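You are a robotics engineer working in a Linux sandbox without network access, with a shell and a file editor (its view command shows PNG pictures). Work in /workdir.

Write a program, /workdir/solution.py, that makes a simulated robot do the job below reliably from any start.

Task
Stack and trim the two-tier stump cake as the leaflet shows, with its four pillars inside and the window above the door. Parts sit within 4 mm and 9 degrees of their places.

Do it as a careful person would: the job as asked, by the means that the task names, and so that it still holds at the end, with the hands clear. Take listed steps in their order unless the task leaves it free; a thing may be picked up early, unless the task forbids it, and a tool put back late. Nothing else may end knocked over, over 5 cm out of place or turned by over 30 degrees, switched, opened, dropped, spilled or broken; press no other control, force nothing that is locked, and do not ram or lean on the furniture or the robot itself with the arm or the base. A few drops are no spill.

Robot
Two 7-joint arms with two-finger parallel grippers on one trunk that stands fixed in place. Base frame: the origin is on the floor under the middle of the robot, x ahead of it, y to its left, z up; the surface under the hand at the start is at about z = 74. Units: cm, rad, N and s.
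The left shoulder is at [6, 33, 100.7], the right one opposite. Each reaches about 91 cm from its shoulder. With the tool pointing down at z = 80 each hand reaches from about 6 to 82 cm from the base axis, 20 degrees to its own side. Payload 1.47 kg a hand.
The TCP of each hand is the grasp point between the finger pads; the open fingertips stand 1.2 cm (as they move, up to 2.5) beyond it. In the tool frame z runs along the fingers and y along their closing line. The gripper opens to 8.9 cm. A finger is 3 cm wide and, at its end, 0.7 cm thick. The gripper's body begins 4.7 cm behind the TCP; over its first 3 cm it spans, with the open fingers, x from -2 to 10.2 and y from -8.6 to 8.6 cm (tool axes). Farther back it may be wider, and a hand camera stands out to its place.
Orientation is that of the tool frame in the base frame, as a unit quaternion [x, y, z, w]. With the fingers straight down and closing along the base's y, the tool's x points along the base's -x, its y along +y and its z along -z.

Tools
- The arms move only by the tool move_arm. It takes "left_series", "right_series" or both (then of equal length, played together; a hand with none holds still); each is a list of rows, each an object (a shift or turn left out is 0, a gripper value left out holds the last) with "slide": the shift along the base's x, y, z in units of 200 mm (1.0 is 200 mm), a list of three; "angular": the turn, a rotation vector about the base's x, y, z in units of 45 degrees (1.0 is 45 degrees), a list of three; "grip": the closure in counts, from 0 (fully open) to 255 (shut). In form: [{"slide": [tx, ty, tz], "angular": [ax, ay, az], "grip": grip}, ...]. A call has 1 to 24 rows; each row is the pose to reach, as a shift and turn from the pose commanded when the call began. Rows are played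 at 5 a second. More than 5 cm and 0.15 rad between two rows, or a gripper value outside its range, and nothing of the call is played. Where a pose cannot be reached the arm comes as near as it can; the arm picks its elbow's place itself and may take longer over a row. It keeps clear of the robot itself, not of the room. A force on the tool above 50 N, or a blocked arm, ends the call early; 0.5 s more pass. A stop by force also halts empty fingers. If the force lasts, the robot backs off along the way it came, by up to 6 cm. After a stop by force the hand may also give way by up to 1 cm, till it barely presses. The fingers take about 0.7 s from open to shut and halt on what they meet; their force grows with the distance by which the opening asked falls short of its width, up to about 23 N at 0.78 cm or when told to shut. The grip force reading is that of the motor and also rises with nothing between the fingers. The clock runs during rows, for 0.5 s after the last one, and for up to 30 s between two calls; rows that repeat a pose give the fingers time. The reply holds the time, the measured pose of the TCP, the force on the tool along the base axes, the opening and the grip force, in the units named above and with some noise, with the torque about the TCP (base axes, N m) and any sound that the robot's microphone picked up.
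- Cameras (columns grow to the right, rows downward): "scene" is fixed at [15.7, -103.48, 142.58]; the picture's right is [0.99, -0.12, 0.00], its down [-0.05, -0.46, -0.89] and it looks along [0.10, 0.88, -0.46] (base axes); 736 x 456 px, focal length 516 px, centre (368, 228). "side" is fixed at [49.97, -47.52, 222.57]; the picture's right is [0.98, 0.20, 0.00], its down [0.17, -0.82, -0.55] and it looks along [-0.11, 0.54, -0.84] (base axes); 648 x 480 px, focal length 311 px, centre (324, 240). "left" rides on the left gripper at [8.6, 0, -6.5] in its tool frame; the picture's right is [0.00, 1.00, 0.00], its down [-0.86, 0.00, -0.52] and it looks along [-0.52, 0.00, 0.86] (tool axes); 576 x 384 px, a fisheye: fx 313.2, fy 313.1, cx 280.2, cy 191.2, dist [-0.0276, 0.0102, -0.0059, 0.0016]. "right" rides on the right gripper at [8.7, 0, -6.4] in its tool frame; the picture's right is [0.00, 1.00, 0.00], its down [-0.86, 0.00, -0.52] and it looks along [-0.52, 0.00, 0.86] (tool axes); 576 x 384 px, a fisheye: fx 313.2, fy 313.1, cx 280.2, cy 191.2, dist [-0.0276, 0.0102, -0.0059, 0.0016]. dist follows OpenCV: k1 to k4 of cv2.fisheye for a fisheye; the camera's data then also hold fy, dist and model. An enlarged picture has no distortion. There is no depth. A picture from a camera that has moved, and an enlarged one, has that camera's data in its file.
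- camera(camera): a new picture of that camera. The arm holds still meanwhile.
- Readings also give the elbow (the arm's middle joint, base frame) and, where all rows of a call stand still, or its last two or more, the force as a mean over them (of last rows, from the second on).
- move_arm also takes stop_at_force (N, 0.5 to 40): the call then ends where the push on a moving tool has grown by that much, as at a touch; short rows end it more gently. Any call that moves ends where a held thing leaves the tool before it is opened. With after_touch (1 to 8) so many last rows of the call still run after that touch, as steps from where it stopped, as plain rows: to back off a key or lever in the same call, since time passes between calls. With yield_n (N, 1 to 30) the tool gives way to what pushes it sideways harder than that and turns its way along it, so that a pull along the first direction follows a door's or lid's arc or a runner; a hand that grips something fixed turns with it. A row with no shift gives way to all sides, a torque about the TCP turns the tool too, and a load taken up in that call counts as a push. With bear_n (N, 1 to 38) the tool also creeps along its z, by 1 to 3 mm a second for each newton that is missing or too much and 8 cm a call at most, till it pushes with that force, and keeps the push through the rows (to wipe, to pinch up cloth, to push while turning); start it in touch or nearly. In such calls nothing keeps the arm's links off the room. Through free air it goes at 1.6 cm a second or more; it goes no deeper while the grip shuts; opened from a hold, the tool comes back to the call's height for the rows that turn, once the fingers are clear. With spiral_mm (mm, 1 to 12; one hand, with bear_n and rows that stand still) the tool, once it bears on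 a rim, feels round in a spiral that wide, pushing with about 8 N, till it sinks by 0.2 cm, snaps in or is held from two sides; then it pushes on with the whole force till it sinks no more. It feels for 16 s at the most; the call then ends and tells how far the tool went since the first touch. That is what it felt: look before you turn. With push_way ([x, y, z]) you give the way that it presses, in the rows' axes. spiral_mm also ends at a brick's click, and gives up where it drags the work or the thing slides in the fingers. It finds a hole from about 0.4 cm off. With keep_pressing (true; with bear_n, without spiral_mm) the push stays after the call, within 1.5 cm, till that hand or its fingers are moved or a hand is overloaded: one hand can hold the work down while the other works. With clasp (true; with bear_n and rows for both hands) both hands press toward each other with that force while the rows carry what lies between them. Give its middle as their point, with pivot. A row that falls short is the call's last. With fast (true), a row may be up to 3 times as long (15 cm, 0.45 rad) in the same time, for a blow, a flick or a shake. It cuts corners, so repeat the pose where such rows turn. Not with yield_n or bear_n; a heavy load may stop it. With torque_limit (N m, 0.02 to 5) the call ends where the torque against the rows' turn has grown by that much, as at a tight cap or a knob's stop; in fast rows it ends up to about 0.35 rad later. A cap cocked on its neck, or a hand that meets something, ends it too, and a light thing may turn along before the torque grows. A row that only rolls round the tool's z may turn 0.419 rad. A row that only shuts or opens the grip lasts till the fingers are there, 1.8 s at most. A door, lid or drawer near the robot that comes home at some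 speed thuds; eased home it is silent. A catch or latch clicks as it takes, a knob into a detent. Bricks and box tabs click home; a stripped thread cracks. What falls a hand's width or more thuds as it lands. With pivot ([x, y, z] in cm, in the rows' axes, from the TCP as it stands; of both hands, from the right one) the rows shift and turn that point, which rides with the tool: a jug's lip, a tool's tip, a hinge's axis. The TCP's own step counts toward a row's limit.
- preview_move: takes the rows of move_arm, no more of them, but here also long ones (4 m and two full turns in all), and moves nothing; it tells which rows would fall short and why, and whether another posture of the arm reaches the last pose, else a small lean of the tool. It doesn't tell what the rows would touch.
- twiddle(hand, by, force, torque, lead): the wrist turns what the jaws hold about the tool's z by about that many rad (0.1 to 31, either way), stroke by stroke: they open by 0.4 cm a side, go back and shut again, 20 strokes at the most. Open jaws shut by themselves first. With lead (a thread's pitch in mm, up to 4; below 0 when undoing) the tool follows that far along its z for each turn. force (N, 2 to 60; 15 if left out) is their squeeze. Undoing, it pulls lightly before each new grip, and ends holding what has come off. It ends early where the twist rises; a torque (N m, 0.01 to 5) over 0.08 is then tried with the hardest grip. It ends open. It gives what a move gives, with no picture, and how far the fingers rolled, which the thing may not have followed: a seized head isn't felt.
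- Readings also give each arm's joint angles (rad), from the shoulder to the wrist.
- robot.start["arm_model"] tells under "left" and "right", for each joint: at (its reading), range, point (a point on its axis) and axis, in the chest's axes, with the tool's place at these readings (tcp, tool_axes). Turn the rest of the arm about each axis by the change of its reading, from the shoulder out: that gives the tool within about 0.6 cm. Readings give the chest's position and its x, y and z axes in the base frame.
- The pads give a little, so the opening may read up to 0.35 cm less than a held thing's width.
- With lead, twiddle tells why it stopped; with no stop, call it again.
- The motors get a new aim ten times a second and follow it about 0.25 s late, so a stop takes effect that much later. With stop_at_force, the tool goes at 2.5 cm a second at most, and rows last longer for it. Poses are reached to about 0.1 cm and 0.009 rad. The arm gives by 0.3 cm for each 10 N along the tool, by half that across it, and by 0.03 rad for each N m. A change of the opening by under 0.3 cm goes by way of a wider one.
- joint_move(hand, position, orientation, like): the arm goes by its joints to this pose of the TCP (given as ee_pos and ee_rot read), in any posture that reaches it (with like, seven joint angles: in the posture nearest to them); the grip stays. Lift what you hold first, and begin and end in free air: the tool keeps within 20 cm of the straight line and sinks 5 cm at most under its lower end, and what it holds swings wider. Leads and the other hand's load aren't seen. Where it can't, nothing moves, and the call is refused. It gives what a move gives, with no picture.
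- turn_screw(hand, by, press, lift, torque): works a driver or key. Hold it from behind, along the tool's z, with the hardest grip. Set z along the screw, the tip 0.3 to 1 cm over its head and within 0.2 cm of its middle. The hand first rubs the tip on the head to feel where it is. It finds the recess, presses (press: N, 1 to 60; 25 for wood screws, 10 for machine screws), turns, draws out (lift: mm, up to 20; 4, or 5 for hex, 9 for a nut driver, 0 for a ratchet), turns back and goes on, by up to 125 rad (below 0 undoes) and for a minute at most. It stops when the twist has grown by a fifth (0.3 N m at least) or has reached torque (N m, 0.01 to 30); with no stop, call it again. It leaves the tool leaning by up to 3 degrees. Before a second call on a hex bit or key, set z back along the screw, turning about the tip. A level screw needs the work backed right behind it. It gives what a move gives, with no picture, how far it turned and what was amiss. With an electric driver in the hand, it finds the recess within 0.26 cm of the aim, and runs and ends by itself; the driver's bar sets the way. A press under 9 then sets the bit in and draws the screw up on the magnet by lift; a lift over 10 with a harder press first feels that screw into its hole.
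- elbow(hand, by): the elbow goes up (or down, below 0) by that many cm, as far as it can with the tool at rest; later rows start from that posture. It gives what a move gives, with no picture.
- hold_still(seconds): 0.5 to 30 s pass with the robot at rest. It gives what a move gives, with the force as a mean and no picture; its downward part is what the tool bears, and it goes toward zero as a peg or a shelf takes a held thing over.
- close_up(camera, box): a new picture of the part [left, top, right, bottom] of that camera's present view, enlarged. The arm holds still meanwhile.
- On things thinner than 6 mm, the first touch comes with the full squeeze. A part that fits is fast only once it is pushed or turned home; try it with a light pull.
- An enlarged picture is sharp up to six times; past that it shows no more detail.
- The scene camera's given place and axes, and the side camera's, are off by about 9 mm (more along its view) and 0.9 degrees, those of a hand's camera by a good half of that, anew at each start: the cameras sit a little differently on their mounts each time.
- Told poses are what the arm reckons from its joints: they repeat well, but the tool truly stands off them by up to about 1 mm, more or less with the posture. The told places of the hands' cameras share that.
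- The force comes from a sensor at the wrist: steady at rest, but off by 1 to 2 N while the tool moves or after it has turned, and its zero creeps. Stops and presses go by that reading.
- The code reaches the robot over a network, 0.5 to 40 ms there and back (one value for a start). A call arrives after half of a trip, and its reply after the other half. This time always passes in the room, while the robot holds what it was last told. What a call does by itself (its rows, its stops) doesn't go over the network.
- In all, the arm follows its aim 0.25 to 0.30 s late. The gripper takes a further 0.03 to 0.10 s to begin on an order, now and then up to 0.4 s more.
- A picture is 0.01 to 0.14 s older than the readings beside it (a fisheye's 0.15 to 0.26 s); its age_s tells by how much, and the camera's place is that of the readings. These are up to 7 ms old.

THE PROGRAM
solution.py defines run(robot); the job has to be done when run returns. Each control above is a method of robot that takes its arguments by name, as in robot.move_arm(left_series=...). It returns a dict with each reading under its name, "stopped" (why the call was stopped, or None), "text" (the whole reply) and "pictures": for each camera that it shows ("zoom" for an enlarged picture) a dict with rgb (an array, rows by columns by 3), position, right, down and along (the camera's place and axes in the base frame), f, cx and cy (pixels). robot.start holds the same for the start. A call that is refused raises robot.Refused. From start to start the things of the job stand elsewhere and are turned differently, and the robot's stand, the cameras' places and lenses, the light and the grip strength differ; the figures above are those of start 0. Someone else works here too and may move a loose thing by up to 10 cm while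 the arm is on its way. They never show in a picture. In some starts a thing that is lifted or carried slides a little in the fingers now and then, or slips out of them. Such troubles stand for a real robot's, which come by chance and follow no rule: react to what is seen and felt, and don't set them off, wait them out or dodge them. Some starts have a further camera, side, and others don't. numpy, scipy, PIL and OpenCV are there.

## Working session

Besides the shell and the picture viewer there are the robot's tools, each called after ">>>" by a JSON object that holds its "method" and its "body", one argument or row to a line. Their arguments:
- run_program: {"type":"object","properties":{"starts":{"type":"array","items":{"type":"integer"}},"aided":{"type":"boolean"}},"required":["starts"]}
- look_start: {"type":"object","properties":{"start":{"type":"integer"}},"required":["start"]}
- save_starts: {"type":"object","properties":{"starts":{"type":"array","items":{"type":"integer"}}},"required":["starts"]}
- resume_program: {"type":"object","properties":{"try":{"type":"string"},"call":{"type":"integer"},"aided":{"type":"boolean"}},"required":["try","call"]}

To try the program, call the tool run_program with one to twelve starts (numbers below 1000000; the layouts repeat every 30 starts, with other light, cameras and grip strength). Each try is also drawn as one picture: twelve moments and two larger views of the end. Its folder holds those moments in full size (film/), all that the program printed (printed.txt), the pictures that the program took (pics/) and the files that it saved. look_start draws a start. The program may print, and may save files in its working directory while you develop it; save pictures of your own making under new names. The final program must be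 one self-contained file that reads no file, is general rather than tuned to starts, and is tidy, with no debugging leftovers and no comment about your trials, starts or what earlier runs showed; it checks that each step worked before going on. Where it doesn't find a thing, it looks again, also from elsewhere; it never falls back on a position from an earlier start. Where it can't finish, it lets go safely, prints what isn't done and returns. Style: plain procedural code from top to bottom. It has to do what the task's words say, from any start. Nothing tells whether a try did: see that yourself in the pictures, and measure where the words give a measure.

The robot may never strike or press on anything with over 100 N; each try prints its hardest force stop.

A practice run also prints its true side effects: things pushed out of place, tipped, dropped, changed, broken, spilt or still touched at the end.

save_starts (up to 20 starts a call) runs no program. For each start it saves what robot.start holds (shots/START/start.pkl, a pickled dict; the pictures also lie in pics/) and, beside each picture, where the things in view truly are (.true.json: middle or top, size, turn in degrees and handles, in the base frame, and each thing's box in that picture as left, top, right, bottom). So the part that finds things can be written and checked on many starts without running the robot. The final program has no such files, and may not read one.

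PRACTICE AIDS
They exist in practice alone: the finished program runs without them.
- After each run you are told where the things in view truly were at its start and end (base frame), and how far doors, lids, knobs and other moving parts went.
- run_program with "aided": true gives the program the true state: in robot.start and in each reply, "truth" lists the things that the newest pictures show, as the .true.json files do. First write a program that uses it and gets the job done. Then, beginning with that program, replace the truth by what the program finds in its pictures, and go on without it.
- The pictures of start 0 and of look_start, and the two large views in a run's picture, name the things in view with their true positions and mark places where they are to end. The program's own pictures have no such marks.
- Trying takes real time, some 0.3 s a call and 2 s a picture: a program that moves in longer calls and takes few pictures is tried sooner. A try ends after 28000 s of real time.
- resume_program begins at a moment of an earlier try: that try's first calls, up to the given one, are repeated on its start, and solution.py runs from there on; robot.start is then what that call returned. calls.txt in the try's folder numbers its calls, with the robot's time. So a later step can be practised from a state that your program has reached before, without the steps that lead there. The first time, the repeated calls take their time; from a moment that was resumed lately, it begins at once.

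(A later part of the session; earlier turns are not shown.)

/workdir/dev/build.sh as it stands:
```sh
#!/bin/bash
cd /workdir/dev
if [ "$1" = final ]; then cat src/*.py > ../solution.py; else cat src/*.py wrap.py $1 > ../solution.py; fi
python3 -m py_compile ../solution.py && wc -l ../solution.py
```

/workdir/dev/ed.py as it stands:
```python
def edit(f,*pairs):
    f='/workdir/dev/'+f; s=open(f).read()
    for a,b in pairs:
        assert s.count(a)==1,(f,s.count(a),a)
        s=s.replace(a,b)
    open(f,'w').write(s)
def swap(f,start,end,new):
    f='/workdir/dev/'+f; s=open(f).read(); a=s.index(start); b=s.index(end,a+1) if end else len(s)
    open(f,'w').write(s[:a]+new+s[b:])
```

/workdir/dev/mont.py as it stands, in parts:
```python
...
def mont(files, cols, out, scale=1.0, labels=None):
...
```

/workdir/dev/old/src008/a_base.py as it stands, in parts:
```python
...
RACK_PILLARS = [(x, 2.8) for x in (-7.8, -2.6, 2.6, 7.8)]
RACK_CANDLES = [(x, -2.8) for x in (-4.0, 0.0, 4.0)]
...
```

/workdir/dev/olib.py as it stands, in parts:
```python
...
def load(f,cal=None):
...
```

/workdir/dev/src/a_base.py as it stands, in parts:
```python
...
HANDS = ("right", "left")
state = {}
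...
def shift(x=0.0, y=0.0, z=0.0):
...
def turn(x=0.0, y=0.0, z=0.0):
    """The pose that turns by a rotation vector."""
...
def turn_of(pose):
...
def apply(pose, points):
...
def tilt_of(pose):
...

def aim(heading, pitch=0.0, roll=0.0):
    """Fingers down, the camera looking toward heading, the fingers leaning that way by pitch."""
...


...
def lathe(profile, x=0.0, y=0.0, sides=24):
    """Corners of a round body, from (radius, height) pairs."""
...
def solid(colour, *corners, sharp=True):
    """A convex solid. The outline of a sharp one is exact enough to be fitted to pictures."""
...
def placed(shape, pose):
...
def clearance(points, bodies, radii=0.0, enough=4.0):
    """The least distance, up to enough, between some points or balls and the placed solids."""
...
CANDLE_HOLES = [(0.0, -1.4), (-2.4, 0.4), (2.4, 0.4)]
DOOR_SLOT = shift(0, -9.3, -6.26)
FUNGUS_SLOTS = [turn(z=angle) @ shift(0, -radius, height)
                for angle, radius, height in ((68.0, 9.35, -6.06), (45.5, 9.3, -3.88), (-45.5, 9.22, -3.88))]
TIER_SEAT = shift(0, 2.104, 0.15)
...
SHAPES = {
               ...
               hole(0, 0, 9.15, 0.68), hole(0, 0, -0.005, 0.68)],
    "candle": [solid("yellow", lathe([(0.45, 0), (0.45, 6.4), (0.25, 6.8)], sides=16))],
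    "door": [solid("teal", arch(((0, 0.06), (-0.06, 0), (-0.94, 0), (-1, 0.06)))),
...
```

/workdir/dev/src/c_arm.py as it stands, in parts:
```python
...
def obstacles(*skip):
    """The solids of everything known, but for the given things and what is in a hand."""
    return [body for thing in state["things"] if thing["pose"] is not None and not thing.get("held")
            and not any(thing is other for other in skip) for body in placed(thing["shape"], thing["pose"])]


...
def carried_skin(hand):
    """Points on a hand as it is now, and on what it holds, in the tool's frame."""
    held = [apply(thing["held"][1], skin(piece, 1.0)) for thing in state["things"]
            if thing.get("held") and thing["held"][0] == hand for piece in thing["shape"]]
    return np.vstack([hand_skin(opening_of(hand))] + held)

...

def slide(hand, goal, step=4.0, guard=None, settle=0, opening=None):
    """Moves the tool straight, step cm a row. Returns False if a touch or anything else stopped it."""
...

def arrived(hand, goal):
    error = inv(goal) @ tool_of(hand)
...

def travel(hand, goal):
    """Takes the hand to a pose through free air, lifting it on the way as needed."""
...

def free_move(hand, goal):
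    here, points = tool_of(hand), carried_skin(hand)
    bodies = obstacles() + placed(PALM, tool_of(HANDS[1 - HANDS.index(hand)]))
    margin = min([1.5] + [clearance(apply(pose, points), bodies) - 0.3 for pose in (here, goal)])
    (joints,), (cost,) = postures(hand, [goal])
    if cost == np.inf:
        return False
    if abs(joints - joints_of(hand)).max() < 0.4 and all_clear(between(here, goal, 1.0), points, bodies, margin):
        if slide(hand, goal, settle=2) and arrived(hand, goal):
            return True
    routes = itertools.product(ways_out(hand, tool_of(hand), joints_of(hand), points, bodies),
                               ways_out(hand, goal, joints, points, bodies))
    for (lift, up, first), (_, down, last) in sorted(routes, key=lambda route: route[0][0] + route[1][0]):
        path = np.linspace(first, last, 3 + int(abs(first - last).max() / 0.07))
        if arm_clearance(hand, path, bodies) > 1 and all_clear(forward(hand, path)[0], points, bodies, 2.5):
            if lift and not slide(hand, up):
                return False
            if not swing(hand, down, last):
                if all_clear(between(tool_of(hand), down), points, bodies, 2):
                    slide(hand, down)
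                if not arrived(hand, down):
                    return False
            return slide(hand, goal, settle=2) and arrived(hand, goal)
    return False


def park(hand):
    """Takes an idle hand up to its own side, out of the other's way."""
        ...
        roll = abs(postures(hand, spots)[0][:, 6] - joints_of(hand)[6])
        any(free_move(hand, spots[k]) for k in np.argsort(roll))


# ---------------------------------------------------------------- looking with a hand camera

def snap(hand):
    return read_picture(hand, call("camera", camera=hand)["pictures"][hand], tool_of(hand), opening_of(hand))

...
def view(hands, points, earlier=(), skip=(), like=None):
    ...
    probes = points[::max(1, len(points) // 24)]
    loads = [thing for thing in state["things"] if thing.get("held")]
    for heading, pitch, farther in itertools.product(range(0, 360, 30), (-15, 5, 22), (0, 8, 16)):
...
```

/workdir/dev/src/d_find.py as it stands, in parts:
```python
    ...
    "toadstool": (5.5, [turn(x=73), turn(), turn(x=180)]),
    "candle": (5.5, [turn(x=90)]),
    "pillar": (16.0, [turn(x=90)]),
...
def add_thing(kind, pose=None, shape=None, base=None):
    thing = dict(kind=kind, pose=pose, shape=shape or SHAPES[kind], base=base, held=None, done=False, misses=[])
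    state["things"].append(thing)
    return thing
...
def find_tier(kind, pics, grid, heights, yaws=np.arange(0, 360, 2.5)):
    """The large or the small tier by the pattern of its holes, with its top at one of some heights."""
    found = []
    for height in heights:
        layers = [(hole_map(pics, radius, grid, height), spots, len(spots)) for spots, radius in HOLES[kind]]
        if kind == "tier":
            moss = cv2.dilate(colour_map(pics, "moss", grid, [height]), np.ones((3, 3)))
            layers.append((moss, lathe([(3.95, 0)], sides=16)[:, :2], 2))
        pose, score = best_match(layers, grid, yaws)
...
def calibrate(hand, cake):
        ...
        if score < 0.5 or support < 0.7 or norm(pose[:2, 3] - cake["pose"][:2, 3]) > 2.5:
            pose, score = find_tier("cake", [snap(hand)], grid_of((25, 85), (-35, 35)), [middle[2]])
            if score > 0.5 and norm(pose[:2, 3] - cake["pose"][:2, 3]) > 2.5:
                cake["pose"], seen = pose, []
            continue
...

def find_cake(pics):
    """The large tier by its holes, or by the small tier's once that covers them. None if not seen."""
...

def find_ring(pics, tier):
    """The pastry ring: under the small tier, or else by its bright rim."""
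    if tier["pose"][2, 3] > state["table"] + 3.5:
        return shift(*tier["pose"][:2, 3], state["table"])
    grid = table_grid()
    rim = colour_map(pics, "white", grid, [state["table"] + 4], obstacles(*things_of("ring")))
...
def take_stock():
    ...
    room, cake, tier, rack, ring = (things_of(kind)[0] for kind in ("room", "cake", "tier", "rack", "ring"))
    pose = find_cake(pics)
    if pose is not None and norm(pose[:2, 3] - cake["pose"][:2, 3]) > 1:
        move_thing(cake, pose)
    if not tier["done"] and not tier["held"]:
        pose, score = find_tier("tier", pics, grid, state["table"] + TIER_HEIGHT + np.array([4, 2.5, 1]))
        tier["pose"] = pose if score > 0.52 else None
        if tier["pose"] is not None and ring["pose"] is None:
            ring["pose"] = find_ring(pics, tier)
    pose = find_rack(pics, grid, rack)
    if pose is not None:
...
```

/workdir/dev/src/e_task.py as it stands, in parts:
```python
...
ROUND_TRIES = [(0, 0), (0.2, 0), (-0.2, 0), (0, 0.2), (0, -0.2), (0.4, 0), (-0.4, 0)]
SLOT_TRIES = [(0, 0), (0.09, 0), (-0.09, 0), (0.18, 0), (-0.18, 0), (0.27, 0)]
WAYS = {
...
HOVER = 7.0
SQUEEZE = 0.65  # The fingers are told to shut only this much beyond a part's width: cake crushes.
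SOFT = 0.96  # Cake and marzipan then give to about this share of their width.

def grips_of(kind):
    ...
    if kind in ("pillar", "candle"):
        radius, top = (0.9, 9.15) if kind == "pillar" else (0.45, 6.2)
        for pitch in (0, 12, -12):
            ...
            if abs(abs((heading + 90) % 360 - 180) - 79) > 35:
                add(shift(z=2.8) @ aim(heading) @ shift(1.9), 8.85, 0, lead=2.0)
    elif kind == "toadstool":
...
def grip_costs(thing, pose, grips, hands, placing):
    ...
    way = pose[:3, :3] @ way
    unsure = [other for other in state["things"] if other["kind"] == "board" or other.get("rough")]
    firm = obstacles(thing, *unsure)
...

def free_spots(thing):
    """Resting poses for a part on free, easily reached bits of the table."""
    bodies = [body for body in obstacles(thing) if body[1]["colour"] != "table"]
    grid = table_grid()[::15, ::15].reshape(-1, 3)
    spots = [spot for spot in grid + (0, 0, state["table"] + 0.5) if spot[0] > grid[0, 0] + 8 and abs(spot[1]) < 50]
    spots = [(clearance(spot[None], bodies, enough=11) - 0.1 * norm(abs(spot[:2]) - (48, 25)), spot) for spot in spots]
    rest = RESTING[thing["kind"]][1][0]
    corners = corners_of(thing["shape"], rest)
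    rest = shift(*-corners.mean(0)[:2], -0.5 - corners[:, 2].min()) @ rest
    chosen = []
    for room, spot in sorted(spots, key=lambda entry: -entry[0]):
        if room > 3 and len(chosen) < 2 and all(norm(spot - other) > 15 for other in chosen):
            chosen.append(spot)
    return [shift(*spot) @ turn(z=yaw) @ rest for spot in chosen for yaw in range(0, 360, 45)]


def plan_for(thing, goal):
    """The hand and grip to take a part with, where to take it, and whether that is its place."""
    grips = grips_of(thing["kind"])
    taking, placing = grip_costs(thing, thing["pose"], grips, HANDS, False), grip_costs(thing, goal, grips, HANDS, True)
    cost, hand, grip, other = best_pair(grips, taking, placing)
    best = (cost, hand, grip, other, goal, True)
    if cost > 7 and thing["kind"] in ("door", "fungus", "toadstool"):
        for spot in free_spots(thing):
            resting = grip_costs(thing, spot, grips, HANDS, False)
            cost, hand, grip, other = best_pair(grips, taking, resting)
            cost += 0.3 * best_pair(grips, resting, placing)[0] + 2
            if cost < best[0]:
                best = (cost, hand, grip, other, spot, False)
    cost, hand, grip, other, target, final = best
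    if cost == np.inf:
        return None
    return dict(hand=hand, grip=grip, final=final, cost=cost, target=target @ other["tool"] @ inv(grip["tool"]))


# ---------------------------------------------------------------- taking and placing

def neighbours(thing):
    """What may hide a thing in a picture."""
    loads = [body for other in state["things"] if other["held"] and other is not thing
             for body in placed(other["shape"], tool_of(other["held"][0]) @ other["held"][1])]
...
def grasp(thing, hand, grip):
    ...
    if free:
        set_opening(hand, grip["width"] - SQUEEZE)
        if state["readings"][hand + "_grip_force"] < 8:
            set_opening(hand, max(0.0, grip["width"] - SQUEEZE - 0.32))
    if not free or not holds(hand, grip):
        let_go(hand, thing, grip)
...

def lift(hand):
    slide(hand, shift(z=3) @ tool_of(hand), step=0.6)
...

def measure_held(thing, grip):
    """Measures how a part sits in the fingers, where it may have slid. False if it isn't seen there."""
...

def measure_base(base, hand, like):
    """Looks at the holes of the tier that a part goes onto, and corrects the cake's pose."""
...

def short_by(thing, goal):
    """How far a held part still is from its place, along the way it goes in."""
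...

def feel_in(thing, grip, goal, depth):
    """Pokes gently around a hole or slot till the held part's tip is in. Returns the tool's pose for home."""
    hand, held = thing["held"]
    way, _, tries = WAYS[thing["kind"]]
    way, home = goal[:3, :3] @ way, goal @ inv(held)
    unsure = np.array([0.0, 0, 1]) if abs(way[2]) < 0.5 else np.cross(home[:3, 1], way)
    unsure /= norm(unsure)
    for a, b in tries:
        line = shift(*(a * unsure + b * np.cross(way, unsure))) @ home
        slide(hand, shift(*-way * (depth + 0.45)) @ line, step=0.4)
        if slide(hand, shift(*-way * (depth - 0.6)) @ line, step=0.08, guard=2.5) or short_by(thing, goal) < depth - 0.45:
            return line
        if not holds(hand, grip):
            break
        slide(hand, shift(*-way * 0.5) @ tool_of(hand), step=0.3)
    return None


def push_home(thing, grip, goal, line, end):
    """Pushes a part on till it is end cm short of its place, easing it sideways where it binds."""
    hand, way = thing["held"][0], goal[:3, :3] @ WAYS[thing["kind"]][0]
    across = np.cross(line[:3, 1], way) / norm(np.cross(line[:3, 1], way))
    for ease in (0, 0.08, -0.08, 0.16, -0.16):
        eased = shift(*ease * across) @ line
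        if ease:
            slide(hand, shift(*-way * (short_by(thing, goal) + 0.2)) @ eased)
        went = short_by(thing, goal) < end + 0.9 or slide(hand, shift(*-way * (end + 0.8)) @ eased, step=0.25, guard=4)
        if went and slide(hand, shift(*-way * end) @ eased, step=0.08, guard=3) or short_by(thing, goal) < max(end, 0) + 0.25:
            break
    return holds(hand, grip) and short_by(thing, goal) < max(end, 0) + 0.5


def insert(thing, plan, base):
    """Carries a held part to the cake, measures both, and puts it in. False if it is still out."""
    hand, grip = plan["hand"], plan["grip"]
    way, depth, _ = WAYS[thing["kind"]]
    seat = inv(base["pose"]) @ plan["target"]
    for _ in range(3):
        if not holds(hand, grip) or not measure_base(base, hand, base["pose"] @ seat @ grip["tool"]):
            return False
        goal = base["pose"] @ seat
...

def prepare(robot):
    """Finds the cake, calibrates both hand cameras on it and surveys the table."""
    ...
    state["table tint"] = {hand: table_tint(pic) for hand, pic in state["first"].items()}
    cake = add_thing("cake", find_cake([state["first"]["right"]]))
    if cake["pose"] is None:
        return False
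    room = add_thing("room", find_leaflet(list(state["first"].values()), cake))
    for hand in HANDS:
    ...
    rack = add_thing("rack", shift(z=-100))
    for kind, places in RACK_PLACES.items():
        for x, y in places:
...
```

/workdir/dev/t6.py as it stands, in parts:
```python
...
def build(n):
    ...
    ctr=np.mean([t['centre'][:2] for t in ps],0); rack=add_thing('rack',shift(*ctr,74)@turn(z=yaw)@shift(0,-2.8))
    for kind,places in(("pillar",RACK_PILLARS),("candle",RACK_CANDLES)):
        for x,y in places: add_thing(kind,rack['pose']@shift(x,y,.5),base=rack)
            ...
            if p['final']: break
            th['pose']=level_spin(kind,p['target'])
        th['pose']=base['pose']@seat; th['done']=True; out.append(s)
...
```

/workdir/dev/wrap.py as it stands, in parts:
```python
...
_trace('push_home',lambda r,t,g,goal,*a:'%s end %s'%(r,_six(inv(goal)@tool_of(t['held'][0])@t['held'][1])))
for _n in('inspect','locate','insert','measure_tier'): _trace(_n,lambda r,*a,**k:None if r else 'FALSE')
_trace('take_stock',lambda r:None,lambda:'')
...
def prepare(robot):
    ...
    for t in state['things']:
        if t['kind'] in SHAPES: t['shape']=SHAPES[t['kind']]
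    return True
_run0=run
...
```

```bash
cd /workdir/dev && cp -r src old/src_0200 && cat > e1.py <<'E'
from ed import *
edit('src/a_base.py',
 ("(45.5, 9.3, -3.88), (-45.5, 9.22, -3.88))]","(45.5, 9.3, -3.33), (-45.5, 9.22, -3.87))]"),
 ("DOOR_SLOT = shift(0, -9.3, -6.26)","DOOR_SLOT = shift(0, -9.3, -6.2)"),
 ("""    "candle": [solid("yellow", lathe([(0.45, 0), (0.45, 6.4), (0.25, 6.8)], sides=16))],""",
  """    "candle": [solid("yellow", lathe([(0.33, 0), (0.45, 0.3), (0.45, 7.0), (0.25, 7.5)], sides=16)),
               solid("plain", lathe([(0.07, 7.5), (0.07, 8.25)], sides=6))],"""),
 ('''def aim(heading''','''def heading_of(pose):
    return math.degrees(math.atan2(pose[1, 0], pose[0, 0]))


def aim(heading'''))

swap('src/c_arm.py','def slide(hand','def arrived(','''def play(hand, rows, guard=None):
    """Plays rows of (shift, turn) from the present pose. False if a touch or anything else stopped them."""
    rows = [dict(slide=(move / 20).tolist(), angular=(spin / 45).tolist()) for move, spin in rows]
    try:
        return not call("move_arm", **{hand + "_series": rows}, **({"stop_at_force": guard} if guard else {}))["stopped"]
    except state["robot"].Refused:
        return False


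def slide(hand, goal, step=4.0, guard=None, settle=0):
    """Moves the tool straight, step cm a row, and rests for some rows. False if it was stopped."""
    here = tool_of(hand)
    move, spin = goal[:3, 3] - here[:3, 3], turn_of(goal @ inv(here))
    count = max(1, math.ceil(norm(move) / step), math.ceil(norm(spin) / 7))
    for done in range(0, count, 20):
        shares = [k / count for k in range(1, min(20, count - done) + 1)]
        shares += shares[-1:] * (settle if done + 20 >= count else 0)
        if not play(hand, [(move * share, spin * share) for share in shares], guard):
            return False
    return True


def set_opening(hand, opening):
    call("move_arm", **{hand + "_series": [{"grip": round(255 * (1 - np.clip(opening / FULL_OPEN, 0, 1)))}] * 2})


def load_of(hand):
    return [thing for thing in state["things"] if thing["held"] and thing["held"][0] == hand]


''')
edit('src/c_arm.py',
 ('''    held = [apply(thing["held"][1], skin(piece, 1.0)) for thing in state["things"]
            if thing.get("held") and thing["held"][0] == hand for piece in thing["shape"]]''',
  '''    held = [apply(thing["held"][1], skin(piece, 1.0)) for thing in load_of(hand) for piece in thing["shape"]]'''))
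swap('src/c_arm.py','def travel(hand','def free_move(','''def stations(hand, first, last, length, angle, joints=6):
    """Joint angles and tool poses on the way between two postures, at most length and angle apart."""
    path = np.linspace(first, last, 200)
    poses = forward(hand, path)[0]
    spins = norm(turn_of(poses[1:] @ inv(poses[:-1])), axis=1) if joints == 7 else np.degrees(abs(path[1] - path[0])[:6].max())
    progress = np.cumsum(np.maximum(norm(np.diff(poses[:, :3, 3], axis=0), axis=1) / length, spins / angle))
    picks = 1 + np.searchsorted(progress, np.linspace(0, progress[-1], math.ceil(progress[-1] + 1e-6) + 1)[1:]).clip(0, 198)
    return path[picks], poses[picks]


def glide(hand, first, last):
    """Leads the tool gently along the path that it takes between two postures."""
    poses = stations(hand, first, last, 2.5, 6, joints=7)[1]
    for done in range(0, len(poses), 24):
        here = tool_of(hand)
        if not play(hand, [(pose[:3, 3] - here[:3, 3], turn_of(pose @ inv(here))) for pose in poses[done:done + 24]]):
            return False
    return True


def swing(hand, first, last):
    """Takes the arm by its joints between two postures, in hops so short that it keeps to that path."""
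    for joints, pose in zip(*stations(hand, first, last, 32, 70)):
        try:
            if call("joint_move", hand=hand, position=(pose[:3, 3] - state["offset"][hand]).tolist(),
                    orientation=Rotation.from_matrix(pose[:3, :3]).as_quat().tolist(), like=joints.tolist())["stopped"]:
                return False
        except state["robot"].Refused:
            return glide(hand, joints_of(hand), last)
    return True


''')
swap('src/c_arm.py','def free_move(','def park(','''def free_move(hand, goal):
    """Takes the hand to a pose through free air, lifting it on the way as needed. False if it isn't there."""
    here, points, step = tool_of(hand), carried_skin(hand), 2.0 if load_of(hand) else 4.0
    bodies = obstacles() + placed(PALM, tool_of(HANDS[1 - HANDS.index(hand)]))
    margin = min([1.5] + [clearance(apply(pose, points), bodies) - 0.3 for pose in (here, goal)])
    (joints,), (cost,) = postures(hand, [goal])
    if cost == np.inf:
        return False
    if abs(joints - joints_of(hand)).max() < 0.4 and all_clear(between(here, goal, 1.0), points, bodies, margin):
        if not slide(hand, goal, step, settle=2):
            return False
        if arrived(hand, goal):
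            return True
    routes = itertools.product(ways_out(hand, tool_of(hand), joints_of(hand), points, bodies),
                               ways_out(hand, goal, joints, points, bodies))
    for (rise, up, first), (_, down, last) in sorted(routes, key=lambda route: route[0][0] + route[1][0]):
        path = np.linspace(first, last, 3 + int(abs(first - last).max() / 0.07))
        if arm_clearance(hand, path, bodies) > 1 and all_clear(forward(hand, path)[0], points, bodies, 2.5):
            return ((not rise or slide(hand, up, step)) and (glide if load_of(hand) else swing)(hand, first, last)
                    and norm((tool_of(hand) - down)[:3, 3]) < 2 and slide(hand, goal, step, settle=2) and arrived(hand, goal))
    return False


''')
edit('src/c_arm.py',
 ('''        any(free_move(hand, spots[k]) for k in np.argsort(roll))
''','''        any(free_move(hand, spots[k]) for k in np.argsort(roll))


def travel(hand, goal):
    park(HANDS[1 - HANDS.index(hand)])
    return free_move(hand, goal)
'''),
 ('''and not thing.get("held")''','''and not thing["held"]'''),
 ('''if thing.get("held")]''','''if thing["held"]]'''))

edit('src/d_find.py',
 ('''    "candle": (5.5, [turn(x=90)]),''','''    "candle": (6.0, [turn(x=90), turn()]),'''),
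 ('''    found = []
    for ray, index, distance, pixels in zip(rays, first, far, sizes[1:, cv2.CC_STAT_AREA]):
''','''    found = []
    for thing in things_of(kind):
        if thing["done"] or thing["base"]:
            first[norm(np.cross(rays, apply(thing["pose"], thing["shape"][0]["middle"]) - eye), axis=1) < 2] = -1
    for ray, index, distance, pixels in zip(rays, first, far, sizes[1:, cv2.CC_STAT_AREA]):
'''),
 ('''            pose, score = find_tier("cake", [snap(hand)], grid_of((25, 85), (-35, 35)), [middle[2]])
            if score > 0.5 and norm(pose[:2, 3] - cake["pose"][:2, 3]) > 2.5:
''','''            pose = find_cake([snap(hand)], 0.65)
            if pose is not None and norm(pose[:2, 3] - cake["pose"][:2, 3]) > 2.5:
'''))
swap('src/d_find.py','def find_cake(','def find_ring(','''def find_cake(pics, least):
    """The large tier by its holes, or by the small tier's once that covers them. None if it scores too low."""
    known, top = things_of("cake")[0]["pose"], state["table"] + CAKE_HEIGHT
    grid, yaws = grid_of((25, 85), (-36, 36)), np.arange(0, 360, 2.5)
    if known is not None:
        grid = grid_of(known[0, 3] + np.array([-20, 20]), known[1, 3] + np.array([-20, 20]))
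        yaws = heading_of(known) + np.arange(-35, 36, 2.5)
    if any(tier["done"] for tier in things_of("tier")):
        pose, score = find_tier("tier", pics, grid, [top + TIER_SEAT[2, 3] + TIER_HEIGHT], yaws)
        pose = pose @ inv(TIER_SEAT)
    else:
        pose, score = find_tier("cake", pics, grid, [top], yaws)
    return pose if score > least else None


''')
edit('src/d_find.py',
 ('''    """The pastry ring: under the small tier, or else by its bright rim."""
    if tier["pose"][2, 3] > state["table"] + 3.5:
        return shift(*tier["pose"][:2, 3], state["table"])
    grid''','''    """The pastry ring by its bright rim. None if it isn't seen."""
    grid'''),
 ("def find_ring(pics, tier):","def find_ring(pics):"),
 ("    pose = find_cake(pics)\n","    pose = find_cake(pics, 0.65)\n"),
 ('''        pose, score = find_tier("tier", pics, grid, state["table"] + TIER_HEIGHT + np.array([4, 2.5, 1]))
        tier["pose"] = pose if score > 0.52 else None
        if tier["pose"] is not None and ring["pose"] is None:
            ring["pose"] = find_ring(pics, tier)
''','''        heights = np.array([4, 2.5, 1] + ([CAKE_HEIGHT + 0.8] if state["surveys"] > 1 else []))
        pose, score = find_tier("tier", pics, grid, state["table"] + TIER_HEIGHT + heights)
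        tier["pose"] = pose if score > 0.52 else None
        if score > 0.52 and abs(pose[2, 3] - state["table"] - 4) < 0.5:
            ring["pose"] = shift(*pose[:2, 3], state["table"])
        elif ring["pose"] is None:
            ring["pose"] = find_ring(pics)
'''))

edit('src/e_task.py',
 ("SLOT_TRIES = [(0, 0), (0.09, 0), (-0.09, 0), (0.18, 0), (-0.18, 0), (0.27, 0)]","SLOT_TRIES = [(0, 0), (0.15, 0), (-0.15, 0), (0.3, 0), (-0.3, 0), (0.45, 0)]"),
 ('''SQUEEZE = 0.65  # The fingers are told to shut only this much beyond a part's width: cake crushes.
''','''# The fingers are told to shut only so much beyond a part's width: cake crushes.
SQUEEZE = {"pillar": 0.75, "tier": 0.97, "door": 0.9, "fungus": 0.8, "toadstool": 0.72, "candle": 0.65}
'''),
 ('''radius, top = (0.9, 9.15) if kind == "pillar" else (0.45, 6.2)''','''radius, top = (0.9, 9.15) if kind == "pillar" else (0.45, 6.6)'''),
 ("aim(heading) @ shift(1.9), 8.85, 0, lead=2.0)","aim(heading) @ shift(1.7), 8.85, 0, lead=2.2)"))
swap('src/e_task.py','def free_spots(','# ---------------------------------------------------------------- taking','''def free_spots(thing):
    """Resting poses for a part on free, easily reached bits of the table, not far from where it was."""
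    bodies = [body for body in obstacles(thing) if body[1]["colour"] != "table"]
    grid = table_grid()[::15, ::15].reshape(-1, 3)
    spots = [spot for spot in grid + (0, 0, state["table"] + 0.5) if spot[0] > grid[0, 0] + 8 and abs(spot[1]) < 50]
    spots = [(room - 0.1 * norm(abs(spot[:2]) - (48, 25)) - 0.04 * norm(spot - thing["pose"][:3, 3]), spot)
             for spot in spots if (room := clearance(spot[None], bodies, enough=11)) > 6]
    rest = RESTING[thing["kind"]][1][0] if thing["kind"] in RESTING else turn()
    corners = corners_of(thing["shape"], rest)
    rest = shift(*-corners.mean(0)[:2], -0.5 - corners[:, 2].min()) @ rest
    chosen = []
    for _, spot in sorted(spots, key=lambda entry: -entry[0]):
        if len(chosen) < 2 and all(norm(spot - other) > 15 for other in chosen):
            chosen.append(spot)
    return [shift(*spot) @ turn(z=yaw) @ rest for spot in chosen for yaw in range(0, 360, 45)]


def plan_for(thing, goal):
    """The hand and grip to take a part with, where to take it, and whether that is its place.

    A part that lies awkwardly is first laid down elsewhere, turned so that it can be gripped well.
    """
    grips = grips_of(thing["kind"])
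    taking, placing = grip_costs(thing, thing["pose"], grips, HANDS, False), grip_costs(thing, goal, grips, HANDS, True)
    cost, hand, grip, other = best_pair(grips, taking, placing)
    best = (cost, hand, grip, other, goal, True)
    if cost > 7 + 5 * thing["moves"] and thing["kind"] != "tier" and not thing["base"]:
        for spot in free_spots(thing):
            resting = grip_costs(thing, spot, grips, HANDS, False)
            cost, hand, grip, other = best_pair(grips, taking, resting)
            cost += best_pair(grips, resting, placing)[0] - 2 + 5 * thing["moves"]
            if cost < best[0]:
                best = (cost, hand, grip, other, spot, False)
    cost, hand, grip, other, target, final = best
    if cost == np.inf:
        return None
    return dict(hand=hand, grip=grip, final=final, cost=cost, target=target @ other["tool"] @ inv(grip["tool"]))


''')
edit('src/d_find.py',("base=base, held=None, done=False, misses=[])","base=base,\n                 held=None, done=False, rough=False, moves=0, misses=[])"))
edit('src/e_task.py',
 ('other.get("rough")','other["rough"]'),
 ('''        set_opening(hand, grip["width"] - SQUEEZE)
        if state["readings"][hand + "_grip_force"] < 8:
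            set_opening(hand, max(0.0, grip["width"] - SQUEEZE - 0.32))
''','''        set_opening(hand, grip["width"] - SQUEEZE[thing["kind"]])
        if state["readings"][hand + "_grip_force"] < 8:
            set_opening(hand, grip["width"] - SQUEEZE[thing["kind"]] - 0.32)
'''))
swap('src/e_task.py','def lift(','def measure_held(','''def lift(thing):
    """Lifts a part that has been gripped; one whose tab is in the cake is drawn out first."""
    (hand, _), cake = thing["held"], things_of("cake")[0]
    tip = apply(thing["pose"], [(0, 2.7, 0)])
    if thing["kind"] in ("door", "fungus") and clearance(tip, placed(cake["shape"][:1], cake["pose"])) < 0.1:
        if not slide(hand, shift(*-3.5 * thing["pose"][:3, 1]) @ tool_of(hand), step=0.4, guard=6):
            return False
    return slide(hand, shift(z=3) @ tool_of(hand), step=0.5, guard=10) and slide(hand, shift(z=3) @ tool_of(hand), step=1.5)


''')
swap('src/e_task.py','def measure_base(','def short_by(','''def measure_base(base, grip, hand, like):
    """Looks at the holes of the tier that a held part goes onto, and corrects the cake's pose."""
    cake = things_of("cake")[0]
    known = cake["pose"]
    for again in range(3):
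        if again:
            pose = find_cake([snap(hand)] if again == 1 else survey(), 0.5)
            move_thing(cake, known if pose is None else pose)
        covered = base is cake and things_of("tier")[0]["done"]
        points = corners_of(base["shape"][-2:], base["pose"], 1.0) if covered else hole_places(base)
        pic = view([hand], points, skip=[base], like=like)
        if not holds(hand, grip):
            break
        if pic:
            pose, support = fit([pic], base["shape"], base["pose"], (0.5, 0.5, 0.03, 0.05, 0.05, 1), neighbours(base))
            if support > 0.55:
                move_thing(cake, pose @ inv(base["pose"]) @ cake["pose"])
                return True
    move_thing(cake, known)
    return False


''')
swap('src/e_task.py','def feel_in(','def prepare(','''def feel_in(thing, grip, goal, depth):
    """Pokes gently around a hole or slot till the held part's tip is in. Returns the tool's pose for home."""
    hand, (way, _, tries) = thing["held"][0], WAYS[thing["kind"]]
    way = goal[:3, :3] @ way
    for a, b in tries:
        if not holds(hand, grip) or not measure_held(thing, grip):
            break
        home = goal @ inv(thing["held"][1])
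        end = shift(*-way * stop_short(thing, goal, home)) @ home
        if clearance(apply(end, hand_skin(opening_of(hand))), obstacles(*things_of("board"))) < -0.2:
            break
        unsure = np.array([0.0, 0, 1]) if abs(way[2]) < 0.5 else np.cross(home[:3, 1], way)
        unsure /= norm(unsure)
        line = shift(*(a * unsure + b * np.cross(way, unsure))) @ home
        if short_by(thing, goal) > depth + 1:
            slide(hand, shift(*-way * (depth + 1.1)) @ line, step=1.0)
        slide(hand, shift(*-way * (depth + 0.45)) @ line, step=0.3, guard=4)
        if slide(hand, shift(*-way * (depth - 0.6)) @ line, step=0.08, guard=2.5) or short_by(thing, goal) < depth - 0.45:
            return line if holds(hand, grip) else None
        slide(hand, shift(*-way * 0.7) @ tool_of(hand), step=0.3, settle=2)
    return None


def push_home(thing, grip, goal, line):
    """Pushes a part on till it touches home, or as far as the fingers may go, easing it where it binds."""
    hand, way = thing["held"][0], goal[:3, :3] @ WAYS[thing["kind"]][0]
    across = np.cross(line[:3, 1], way) / norm(np.cross(line[:3, 1], way))
    end = stop_short(thing, goal, line) or -0.5
    for ease in (0, 0.08, -0.08, 0.16, -0.16):
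        eased = shift(*ease * across) @ line
        if ease:
            slide(hand, shift(*-way * (short_by(thing, goal) + 0.2)) @ eased)
        went = short_by(thing, goal) < end + 1 or slide(hand, shift(*-way * (end + 0.9)) @ eased, step=0.25, guard=4)
        if went and slide(hand, shift(*-way * end) @ eased, step=0.08, guard=3) or short_by(thing, goal) < max(end, 0) + 0.25:
            return True
    return short_by(thing, goal) < max(end, 0) + (0.5 if thing["kind"] == "tier" else 0.9)


def insert(thing, plan, base):
    """Carries a held part to the cake, measures both, and puts it in. False if it is still out."""
    hand, grip = plan["hand"], plan["grip"]
    way, depth, _ = WAYS[thing["kind"]]
    seat = inv(base["pose"]) @ plan["target"]
    for _ in range(2):
        if not holds(hand, grip) or not measure_base(base, grip, hand, base["pose"] @ seat @ grip["tool"]):
            return False
        goal = base["pose"] @ seat
        out = -goal[:3, :3] @ way
        if travel(hand, shift(*out * (depth + 1.2) + (0, 0, 0.6)) @ goal @ inv(thing["held"][1])):
            line = feel_in(thing, grip, goal, depth)
            if line is not None and push_home(thing, grip, goal, line):
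                return True
            if holds(hand, grip):
                slide(hand, shift(*out * (depth + 1.5 - short_by(thing, goal))) @ tool_of(hand), step=0.5, guard=8)
    return False


def set_down(thing, grip, pose, base=None):
    """Lowers a held part till it rests, at a pose or else on a free spot, and lets go."""
    hand, rack = thing["held"][0], things_of("rack")[0]
    spots = ([pose] if base is None or base is rack else []) + free_spots(thing)
    spot = next((spot for spot in spots if not holds(hand, grip) or travel(hand, shift(z=4) @ spot @ inv(thing["held"][1]))), None)
    if holds(hand, grip):
        line = feel_in(thing, grip, pose, RACK_TOP - RACK_FLOOR) if spot is pose and base is rack else None
        thing["base"] = None if line is None else rack
        if line is None and spot is not None and base is not rack and measure_held(thing, grip):
            line = spot @ inv(thing["held"][1])
        if line is None or slide(hand, shift(z=0.6) @ line, step=0.4, guard=3):
            slide(hand, shift(z=-30 if line is None else -2) @ tool_of(hand), step=0.2 if line is None else 0.08, guard=2.5)
    let_go(hand, thing, grip)


def seated(thing, goal, slack):
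    """Whether a part is within slack of its place ("home"), short of it ("partly") or elsewhere (None)."""
    error, middle = inv(goal) @ thing["pose"], thing["shape"][0]["middle"]
    off = apply(error, middle) - middle
    turned = norm(turn_of(error)) if thing["kind"] in ("door", "fungus", "tier") else tilt_of(error)
    if norm(off) < slack and turned < 8:
        return "home"
    return "partly" if norm(np.cross(off, WAYS[thing["kind"]][0])) < 0.6 and norm(off) < 3 and turned < 15 else None


def sits(thing, hand, goal):
    """Checks in one or two pictures how a part that was let go sits at its place."""
    points, axes = corners_of(thing["shape"], goal, 0.8), upright_axes(thing, goal)
    sigma = (0.1, 0.1, 0.3, 0.3, 0.3, 0.1) if thing["kind"] == "pillar" else (0.3, 0.3, 0.15, 4, 4, 4)
    starts = [np.r_[goal[:3, :3] @ WAYS[thing["kind"]][0] * -out, 0, 0, 0] for out in (0.7, 1.4)]
    pics, verdict = [zoom(hand, points)], None
    while True:
        pose, support = best_fit(pics, thing["shape"], goal, sigma, neighbours(thing), axes, starts)
        if support > 0.45:
            thing["pose"] = pose
            verdict = seated(thing, goal, 0.25 if len(pics) == 1 else 0.35)
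        pic = view([hand], points, pics, skip=[thing]) if len(pics) == 1 and verdict != "home" else None
        if not pic:
            return verdict
        pics.append(pic)


def carry(thing, plan, base, seat):
    """Grips a part and takes it where the plan says. True if it is then seen to sit at its seat."""
    hand, grip, spin = plan["hand"], plan["grip"], inv(base["pose"] @ seat) @ plan["target"]
    if not grasp(thing, hand, grip):
        thing["misses"].append(grip["family"])
        if thing["base"]:
            thing["base"] = thing["base"] if len(thing["misses"]) < 2 else None
            take_stock()
    elif not lift(thing):
        thing["misses"].append(grip["family"])
        let_go(hand, thing, grip)
    elif not plan["final"]:
        thing["moves"] += 1
        set_down(thing, grip, plan["target"])
    elif insert(thing, plan, base):
        let_go(hand, thing, grip)
        verdict = sits(thing, hand, base["pose"] @ seat @ spin)
        thing["base"] = base if verdict else None
        return verdict == "home"
    elif holds(hand, grip):
        thing["misses"].append(grip["family"])
        set_down(thing, grip, *thing["from"])
    else:
        let_go(hand, thing, grip)
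        goal = base["pose"] @ seat @ spin
        if norm((thing["pose"] - goal)[:3, 3]) < WAYS[thing["kind"]][1] + 3 and sits(thing, hand, goal) == "home":
            return True
        take_stock()
    return False


def fit_part(kind, base, seat):
    """Puts one part of a kind at its seat on the large or the small tier, trying again as needed."""
    for _ in range(10):
        thing = min((thing for thing in things_of(kind) if not thing["done"]),
                    key=lambda thing: (thing["base"] is not base, len(thing["misses"]), thing["pose"] is None, -thing["moves"]))
        if not locate(thing):
            return False
        home = seated(thing, base["pose"] @ seat, 0.25) == "home"
        plan = None if home else plan_for(thing, base["pose"] @ seat)
        if home or plan and carry(thing, plan, base, seat):
            thing["done"], thing["base"] = True, base
            return True
        if not plan:
            thing["misses"].append(None)
    return False


''')
edit('src/e_task.py',
 ('''    cake = add_thing("cake", find_cake([state["first"]["right"]]))
    if cake["pose"] is None:
        return False
''','''    cake = add_thing("cake")
    cake["pose"] = find_cake([state["first"]["right"]], 0.55)
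    for move in ((-4, -10, 2), (0, 18, 0), (8, -8, 0)):
        if cake["pose"] is None and slide("right", shift(*move) @ tool_of("right"), settle=2):
            cake["pose"] = find_cake([snap("right")], 0.55)
    if cake["pose"] is None:
        return False
'''))
edit('wrap.py',("for _n in('inspect','locate','insert','measure_tier')","for _n in('inspect','locate','insert','measure_tier','lift','glide','swing')"),
 ("        if t['kind'] in SHAPES: t['shape']=SHAPES[t['kind']]","        if t['kind'] in SHAPES: t['shape']=SHAPES[t['kind']]\n        t.setdefault('moves',0); t.setdefault('rough',False)"))
edit('t6.py',('(("pillar",RACK_PILLARS),("candle",RACK_CANDLES))','RACK_PLACES.items()'),("            th['pose']=level_spin(kind,p['target'])","            th['pose']=level_spin(kind,p['target']); th['moves']+=1"))
E
python3 e1.py && ./build.sh && (OMP_NUM_THREADS=1 python3 t6.py 0 1 2 3 4 5 6 7 8 9 > /tmp/a.txt 2>&1 & OMP_NUM_THREADS=1 python3 t6.py 10 11 12 13 14 15 16 17 18 19 > /tmp/b.txt 2>&1; wait; cat /tmp/a.txt /tmp/b.txt)
```

```text
1708 ../solution.py
  File "/workdir/dev/t6.py", line 10
    for kind,places inRACK_PLACES.items():
                    ^^^^^^^^^^^^^
SyntaxError: invalid syntax
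  File "/workdir/dev/t6.py", line 10
    for kind,places inRACK_PLACES.items():
                    ^^^^^^^^^^^^^
SyntaxError: invalid syntax
```

```bash
cd /workdir/dev && sed -i 's/inRACK_PLACES/in RACK_PLACES/' t6.py && python3 - <<'E'
from ed import *
edit('src/e_task.py',('''        thing["misses"].append(grip["family"])
        let_go(hand, thing, grip)
    elif not plan''','''        thing["misses"].append(grip["family"])
        let_go(hand, thing, grip)
        thing["pose"], thing["base"] = thing["from"]
    elif not plan'''))
E
./build.sh && (OMP_NUM_THREADS=1 python3 t6.py 0 1 2 3 4 5 6 7 8 9 > /tmp/a.txt 2>&1 & OMP_NUM_THREADS=1 python3 t6.py 10 11 12 13 14 15 16 17 18 19 > /tmp/b.txt 2>&1; wait; cat /tmp/a.txt /tmp/b.txt)
```

```text
1709 ../solution.py
0 P:l2.1 P:l2.1 P:l2.1 P:l2.2 T:r0.4 D:l2.8 F:r2.1 F:r2.6 F:r2.7:l3.9 M:l5.3 M:l4.6 C:l0.4 C:l0.8 C:l0.8 23s
1 P:l2.1 P:l2.1 P:l2.1 P:l2.1 T:r0.4 D:l3.5 F:r2.7 F:r4.6:l2.2 F:r2.4 M:r3.8 M:l4.0 C:l0.4 C:l0.8 C:l0.8 26s
2 P:l2.3 P:l2.9 P:l2.1 P:l2.1 T:r1.4 D:r3.5:r3.1 F:r3.9:r2.1 F:r2.0:l2.2 F:r2.5 M:l2.9 M:l4.7 C:l0.8 C:l1.4 C:l2.3 39s
3 P:l2.7 P:l3.9 P:l2.1 P:l2.5 T:r0.4 D:l3.1 F:r3.4 F:r6.1 F:r2.3 M:NONE M:l2.9 C:l1.6 C:l2.0 C:r2.8 17s
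4 P:l2.1 P:l2.1 P:l2.1 P:l2.1 T:r0.4 D:l3.1 F:l2.1 F:l4.5 F:r2.3 M:r5.6 M:l4.8 C:l0.4 C:l0.8 C:l0.8 14s
5 P:l2.1 P:l2.1 P:l2.1 P:l2.1 T:r0.4 D:l4.6 F:r3.2 F:l3.8 F:r3.7 M:l4.7 M:l3.8 C:l0.4 C:l0.8 C:l0.8 14s
6 P:l3.1 P:l4.1 P:l2.1 P:l2.7 T:r0.4 D:l3.5:l3.1 F:r2.3 F:l2.2 F:r2.3 M:l4.7 M:l3.0 C:l2.0 C:l2.6 C:l3.8 17s
7 P:l2.1 P:l2.1 P:l2.1 P:l2.1 T:r0.4 D:l3.8:l3.4 F:r2.5 F:l2.8 F:r2.3 M:l3.5 M:l4.4 C:l0.4 C:l0.8 C:l0.8 17s
8 P:l2.1 P:l2.2 P:l2.1 P:l2.1 T:r1.0 D:l3.4 F:r2.2 F:l2.2 F:r2.5 M:l5.3 M:l5.7 C:l0.4 C:l0.8 C:l1.4 14s
9 P:l2.1 P:l2.1 P:l2.1 P:l2.1 T:r2.2 D:r3.4 F:r2.1 F:l2.2 F:r3.8 M:l6.5 M:l3.6 C:l0.4 C:l0.8 C:l1.0 13s
10 P:l2.1 P:l2.1 P:l2.1 P:l2.1 T:r0.4 D:r3.1 F:r2.5 F:l4.2 F:r2.3 M:l4.1 M:l3.0 C:l0.4 C:l0.8 C:l0.8 14s
11 P:l2.1 P:l2.1 P:l2.1 P:l2.1 T:r1.1 D:l3.8 F:l2.1 F:r3.4 F:r2.3 M:l4.2 M:NONE C:l0.4 C:l0.8 C:l1.4 17s
12 P:l2.1 P:l2.1 P:l2.1 P:l2.1 T:r0.4 D:r2.8 F:r2.1 F:r2.2 F:r2.6 M:r4.3 M:l5.1 C:l0.4 C:l0.8 C:l0.8 14s
13 P:l2.1 P:l2.5 P:l2.1 P:l2.1 T:r0.4 D:l3.6 F:r2.7 F:r5.0:r2.8 F:r2.8 M:r3.6 M:r4.6 C:l0.5 C:l0.9 C:l1.9 24s
14 P:l3.0 P:l3.9 P:l2.1 P:l2.4 T:r2.3 D:l2.8 F:r2.1 F:l4.8 F:r2.9 M:NONE M:l3.7 C:l1.6 C:l2.3 C:l3.8 16s
15 P:l2.1 P:l2.1 P:l2.1 P:l2.1 T:r0.4 D:r4.1 F:l5.8 F:l3.2 F:r2.3 M:r5.0 M:l4.7 C:l0.4 C:l0.8 C:l0.8 13s
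16 P:l2.1 P:l2.2 P:l2.1 P:l2.1 T:r1.7 D:l3.4 F:r2.1 F:l3.0 F:l4.0 M:NONE M:l4.6 C:l0.4 C:l0.8 C:l1.4 17s
17 P:l2.1 P:l2.1 P:l2.1 P:l2.1 T:r0.4 D:l3.5 F:r3.0 F:l3.2 F:r2.3 M:l4.7 M:r3.0 C:l0.4 C:l0.8 C:l0.8 13s
18 P:l2.1 P:l2.1 P:l2.1 P:l2.1 T:r0.4 D:r3.1 F:r2.4 F:l2.2 F:r2.3 M:l4.3 M:l5.4 C:l0.4 C:l0.8 C:l0.8 14s
19 P:l3.9 P:l4.1 P:l3.4 P:l3.7 T:r2.0 D:l3.1 F:r2.1 F:l4.4 F:r2.9 M:l3.5 M:l4.0 C:l1.2 C:l1.8 C:l3.0 14s
```

```bash
cd /workdir/dev && cat > t11.py <<'E'
from t6 import *
for n in (3,11,14,16):
    cake,tier=build(n); room=things_of('room')[0]
    for t in things_of('pillar','tier','door','fungus'): t['pose']=shift(z=-100)
    for th in things_of('toadstool'):
        g=grips_of('toadstool'); c=grip_costs(th,th['pose'],g,HANDS,False)
        near=sorted((round(clearance(corners_of(th['shape'],th['pose']),placed(o['shape'],o['pose']),enough=30),1),o['kind']) for o in state['things'] if o is not th and o['kind']!='room')[:3]
        print(n,th['pose'][:3,3].round(1),'axis',th['pose'][:3,2].round(2),'wall',room['pose'][:2,3].round(1)+(19.5,0),near,{h:(int((v<np.inf).sum()),round(v.min(),1)) for h,v in c.items()})
E
OMP_NUM_THREADS=1 python3 t11.py; ls ../shots/3/pics
```

```text
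3 [62.3  6.  74.8] axis [0.94 0.17 0.29] wall [ 91.2 -11. ] [(np.float64(0.4), 'rack'), (np.float64(4.3), 'cake'), (np.float64(8.2), 'candle')] {'right': (0, np.float64(inf)), 'left': (0, np.float64(inf))}
3 [43.  24.6 75.1] axis [0.89 0.02 0.45] wall [ 91.2 -11. ] [(np.float64(7.5), 'rack'), (np.float64(9.7), 'candle'), (np.float64(11.6), 'candle')] {'right': (25, np.float64(1.4)), 'left': (48, np.float64(0.9))}
11 [39.7 26.2 74.8] axis [-0.55  0.78  0.29] wall [92.9  5.2] [(np.float64(2.3), 'board'), (np.float64(12.4), 'cake'), (np.float64(17.1), 'rack')] {'right': (14, np.float64(1.4)), 'left': (28, np.float64(1.0))}
11 [77.1 31.  74.8] axis [0.95 0.1  0.29] wall [92.9  5.2] [(np.float64(7.1), 'rack'), (np.float64(14.5), 'candle'), (np.float64(14.5), 'candle')] {'right': (0, np.float64(inf)), 'left': (2, np.float64(3.4))}
14 [85.3 32.3 74.8] axis [ 0.84 -0.45  0.29] wall [99.2  4.5] [(np.float64(10.9), 'rack'), (np.float64(18.1), 'candle'), (np.float64(18.5), 'candle')] {'right': (0, np.float64(inf)), 'left': (0, np.float64(inf))}
14 [51.7 36.1 75.5] axis [ 0.92 -0.23  0.31] wall [99.2  4.5] [(np.float64(-0.1), 'board'), (np.float64(7.1), 'rack'), (np.float64(8.7), 'candle')] {'right': (0, np.float64(inf)), 'left': (47, np.float64(1.0))}
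16 [78.3 37.9 74.8] axis [0.89 0.36 0.29] wall [93.8 10.7] [(np.float64(9.1), 'rack'), (np.float64(16.3), 'candle'), (np.float64(16.8), 'candle')] {'right': (0, np.float64(inf)), 'left': (2, np.float64(3.4))}
16 [40.3 23.7 74.8] axis [ 0.95 -0.05  0.29] wall [93.8 10.7] [(np.float64(8.1), 'cake'), (np.float64(9.0), 'board'), (np.float64(12.3), 'rack')] {'right': (16, np.float64(1.4)), 'left': (22, np.float64(1.0))}
000_left.json
000_left.png
000_left.true.json
000_right.json
000_right.png
000_right.true.json
000_scene.json
000_scene.png
000_scene.true.json
000_side.json
000_side.png
000_side.true.json
```

```bash
cd /workdir/dev && cat > t12.py <<'E'
from dl import *
ims=[]
for n,c in((3,(62.3,6)),(14,(85.3,32.3)),(16,(78.3,37.9))):
  for cam in('right','left','side','scene'):
    f=f'/workdir/shots/{n}/pics/000_{cam}'
    if not os.path.exists(f+'.png'): continue
    T=json.load(open(f+'.true.json')); T=T['things'] if isinstance(T,dict) else T
    for t in T:
        if 'toadstool' in t['name'] and norm(np.array(t['centre'][:2])-c)<3 and len([i for i in ims if i[0]==n])<2:
            b=t['box']; x,y=int((b[0]+b[2])/2),int((b[1]+b[3])/2); im=cv2.copyMakeBorder(cv2.imread(f+'.png'),60,60,60,60,cv2.BORDER_CONSTANT)
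            ims.append((n,cv2.resize(im[y:y+120,x:x+120],None,fx=3.3,fy=3.3,interpolation=cv2.INTER_CUBIC))); print(n,cam,{k:v for k,v in t.items() if k!='box'})
mont([i[1] for i in ims],3,'../pics/m1.png',1)
E
python3 t12.py
```

```text
3 right {'name': 'marzipan toadstool', 'centre': [63.1, 6.1, 75.0], 'size': [3.2, 3.0, 6.1], 'yaw': 100.0, 'tilt': 73, 'foot_top_z': [72.7, 77.4]}Traceback (most recent call last):
  File "/workdir/dev/t12.py", line 11, in <module>
    ims.append((n,cv2.resize(im[y:y+120,x:x+120],None,fx=3.3,fy=3.3,interpolation=cv2.INTER_CUBIC))); print(n,cam,{k:v for k,v in t.items() if k!='box'})
                  ~~~~~~~~~~^^^^^^^^^^^^^^^^^^^^^^^^^^^^^^^^^^^^^^^^^^^^^^^^^^^^^^^^^^^^^^^^^^^^^^
cv2.error: OpenCV(4.12.0) /io/opencv/modules/imgproc/src/resize.cpp:4208: error: (-215:Assertion failed) !ssize.empty() in function 'resize'
```

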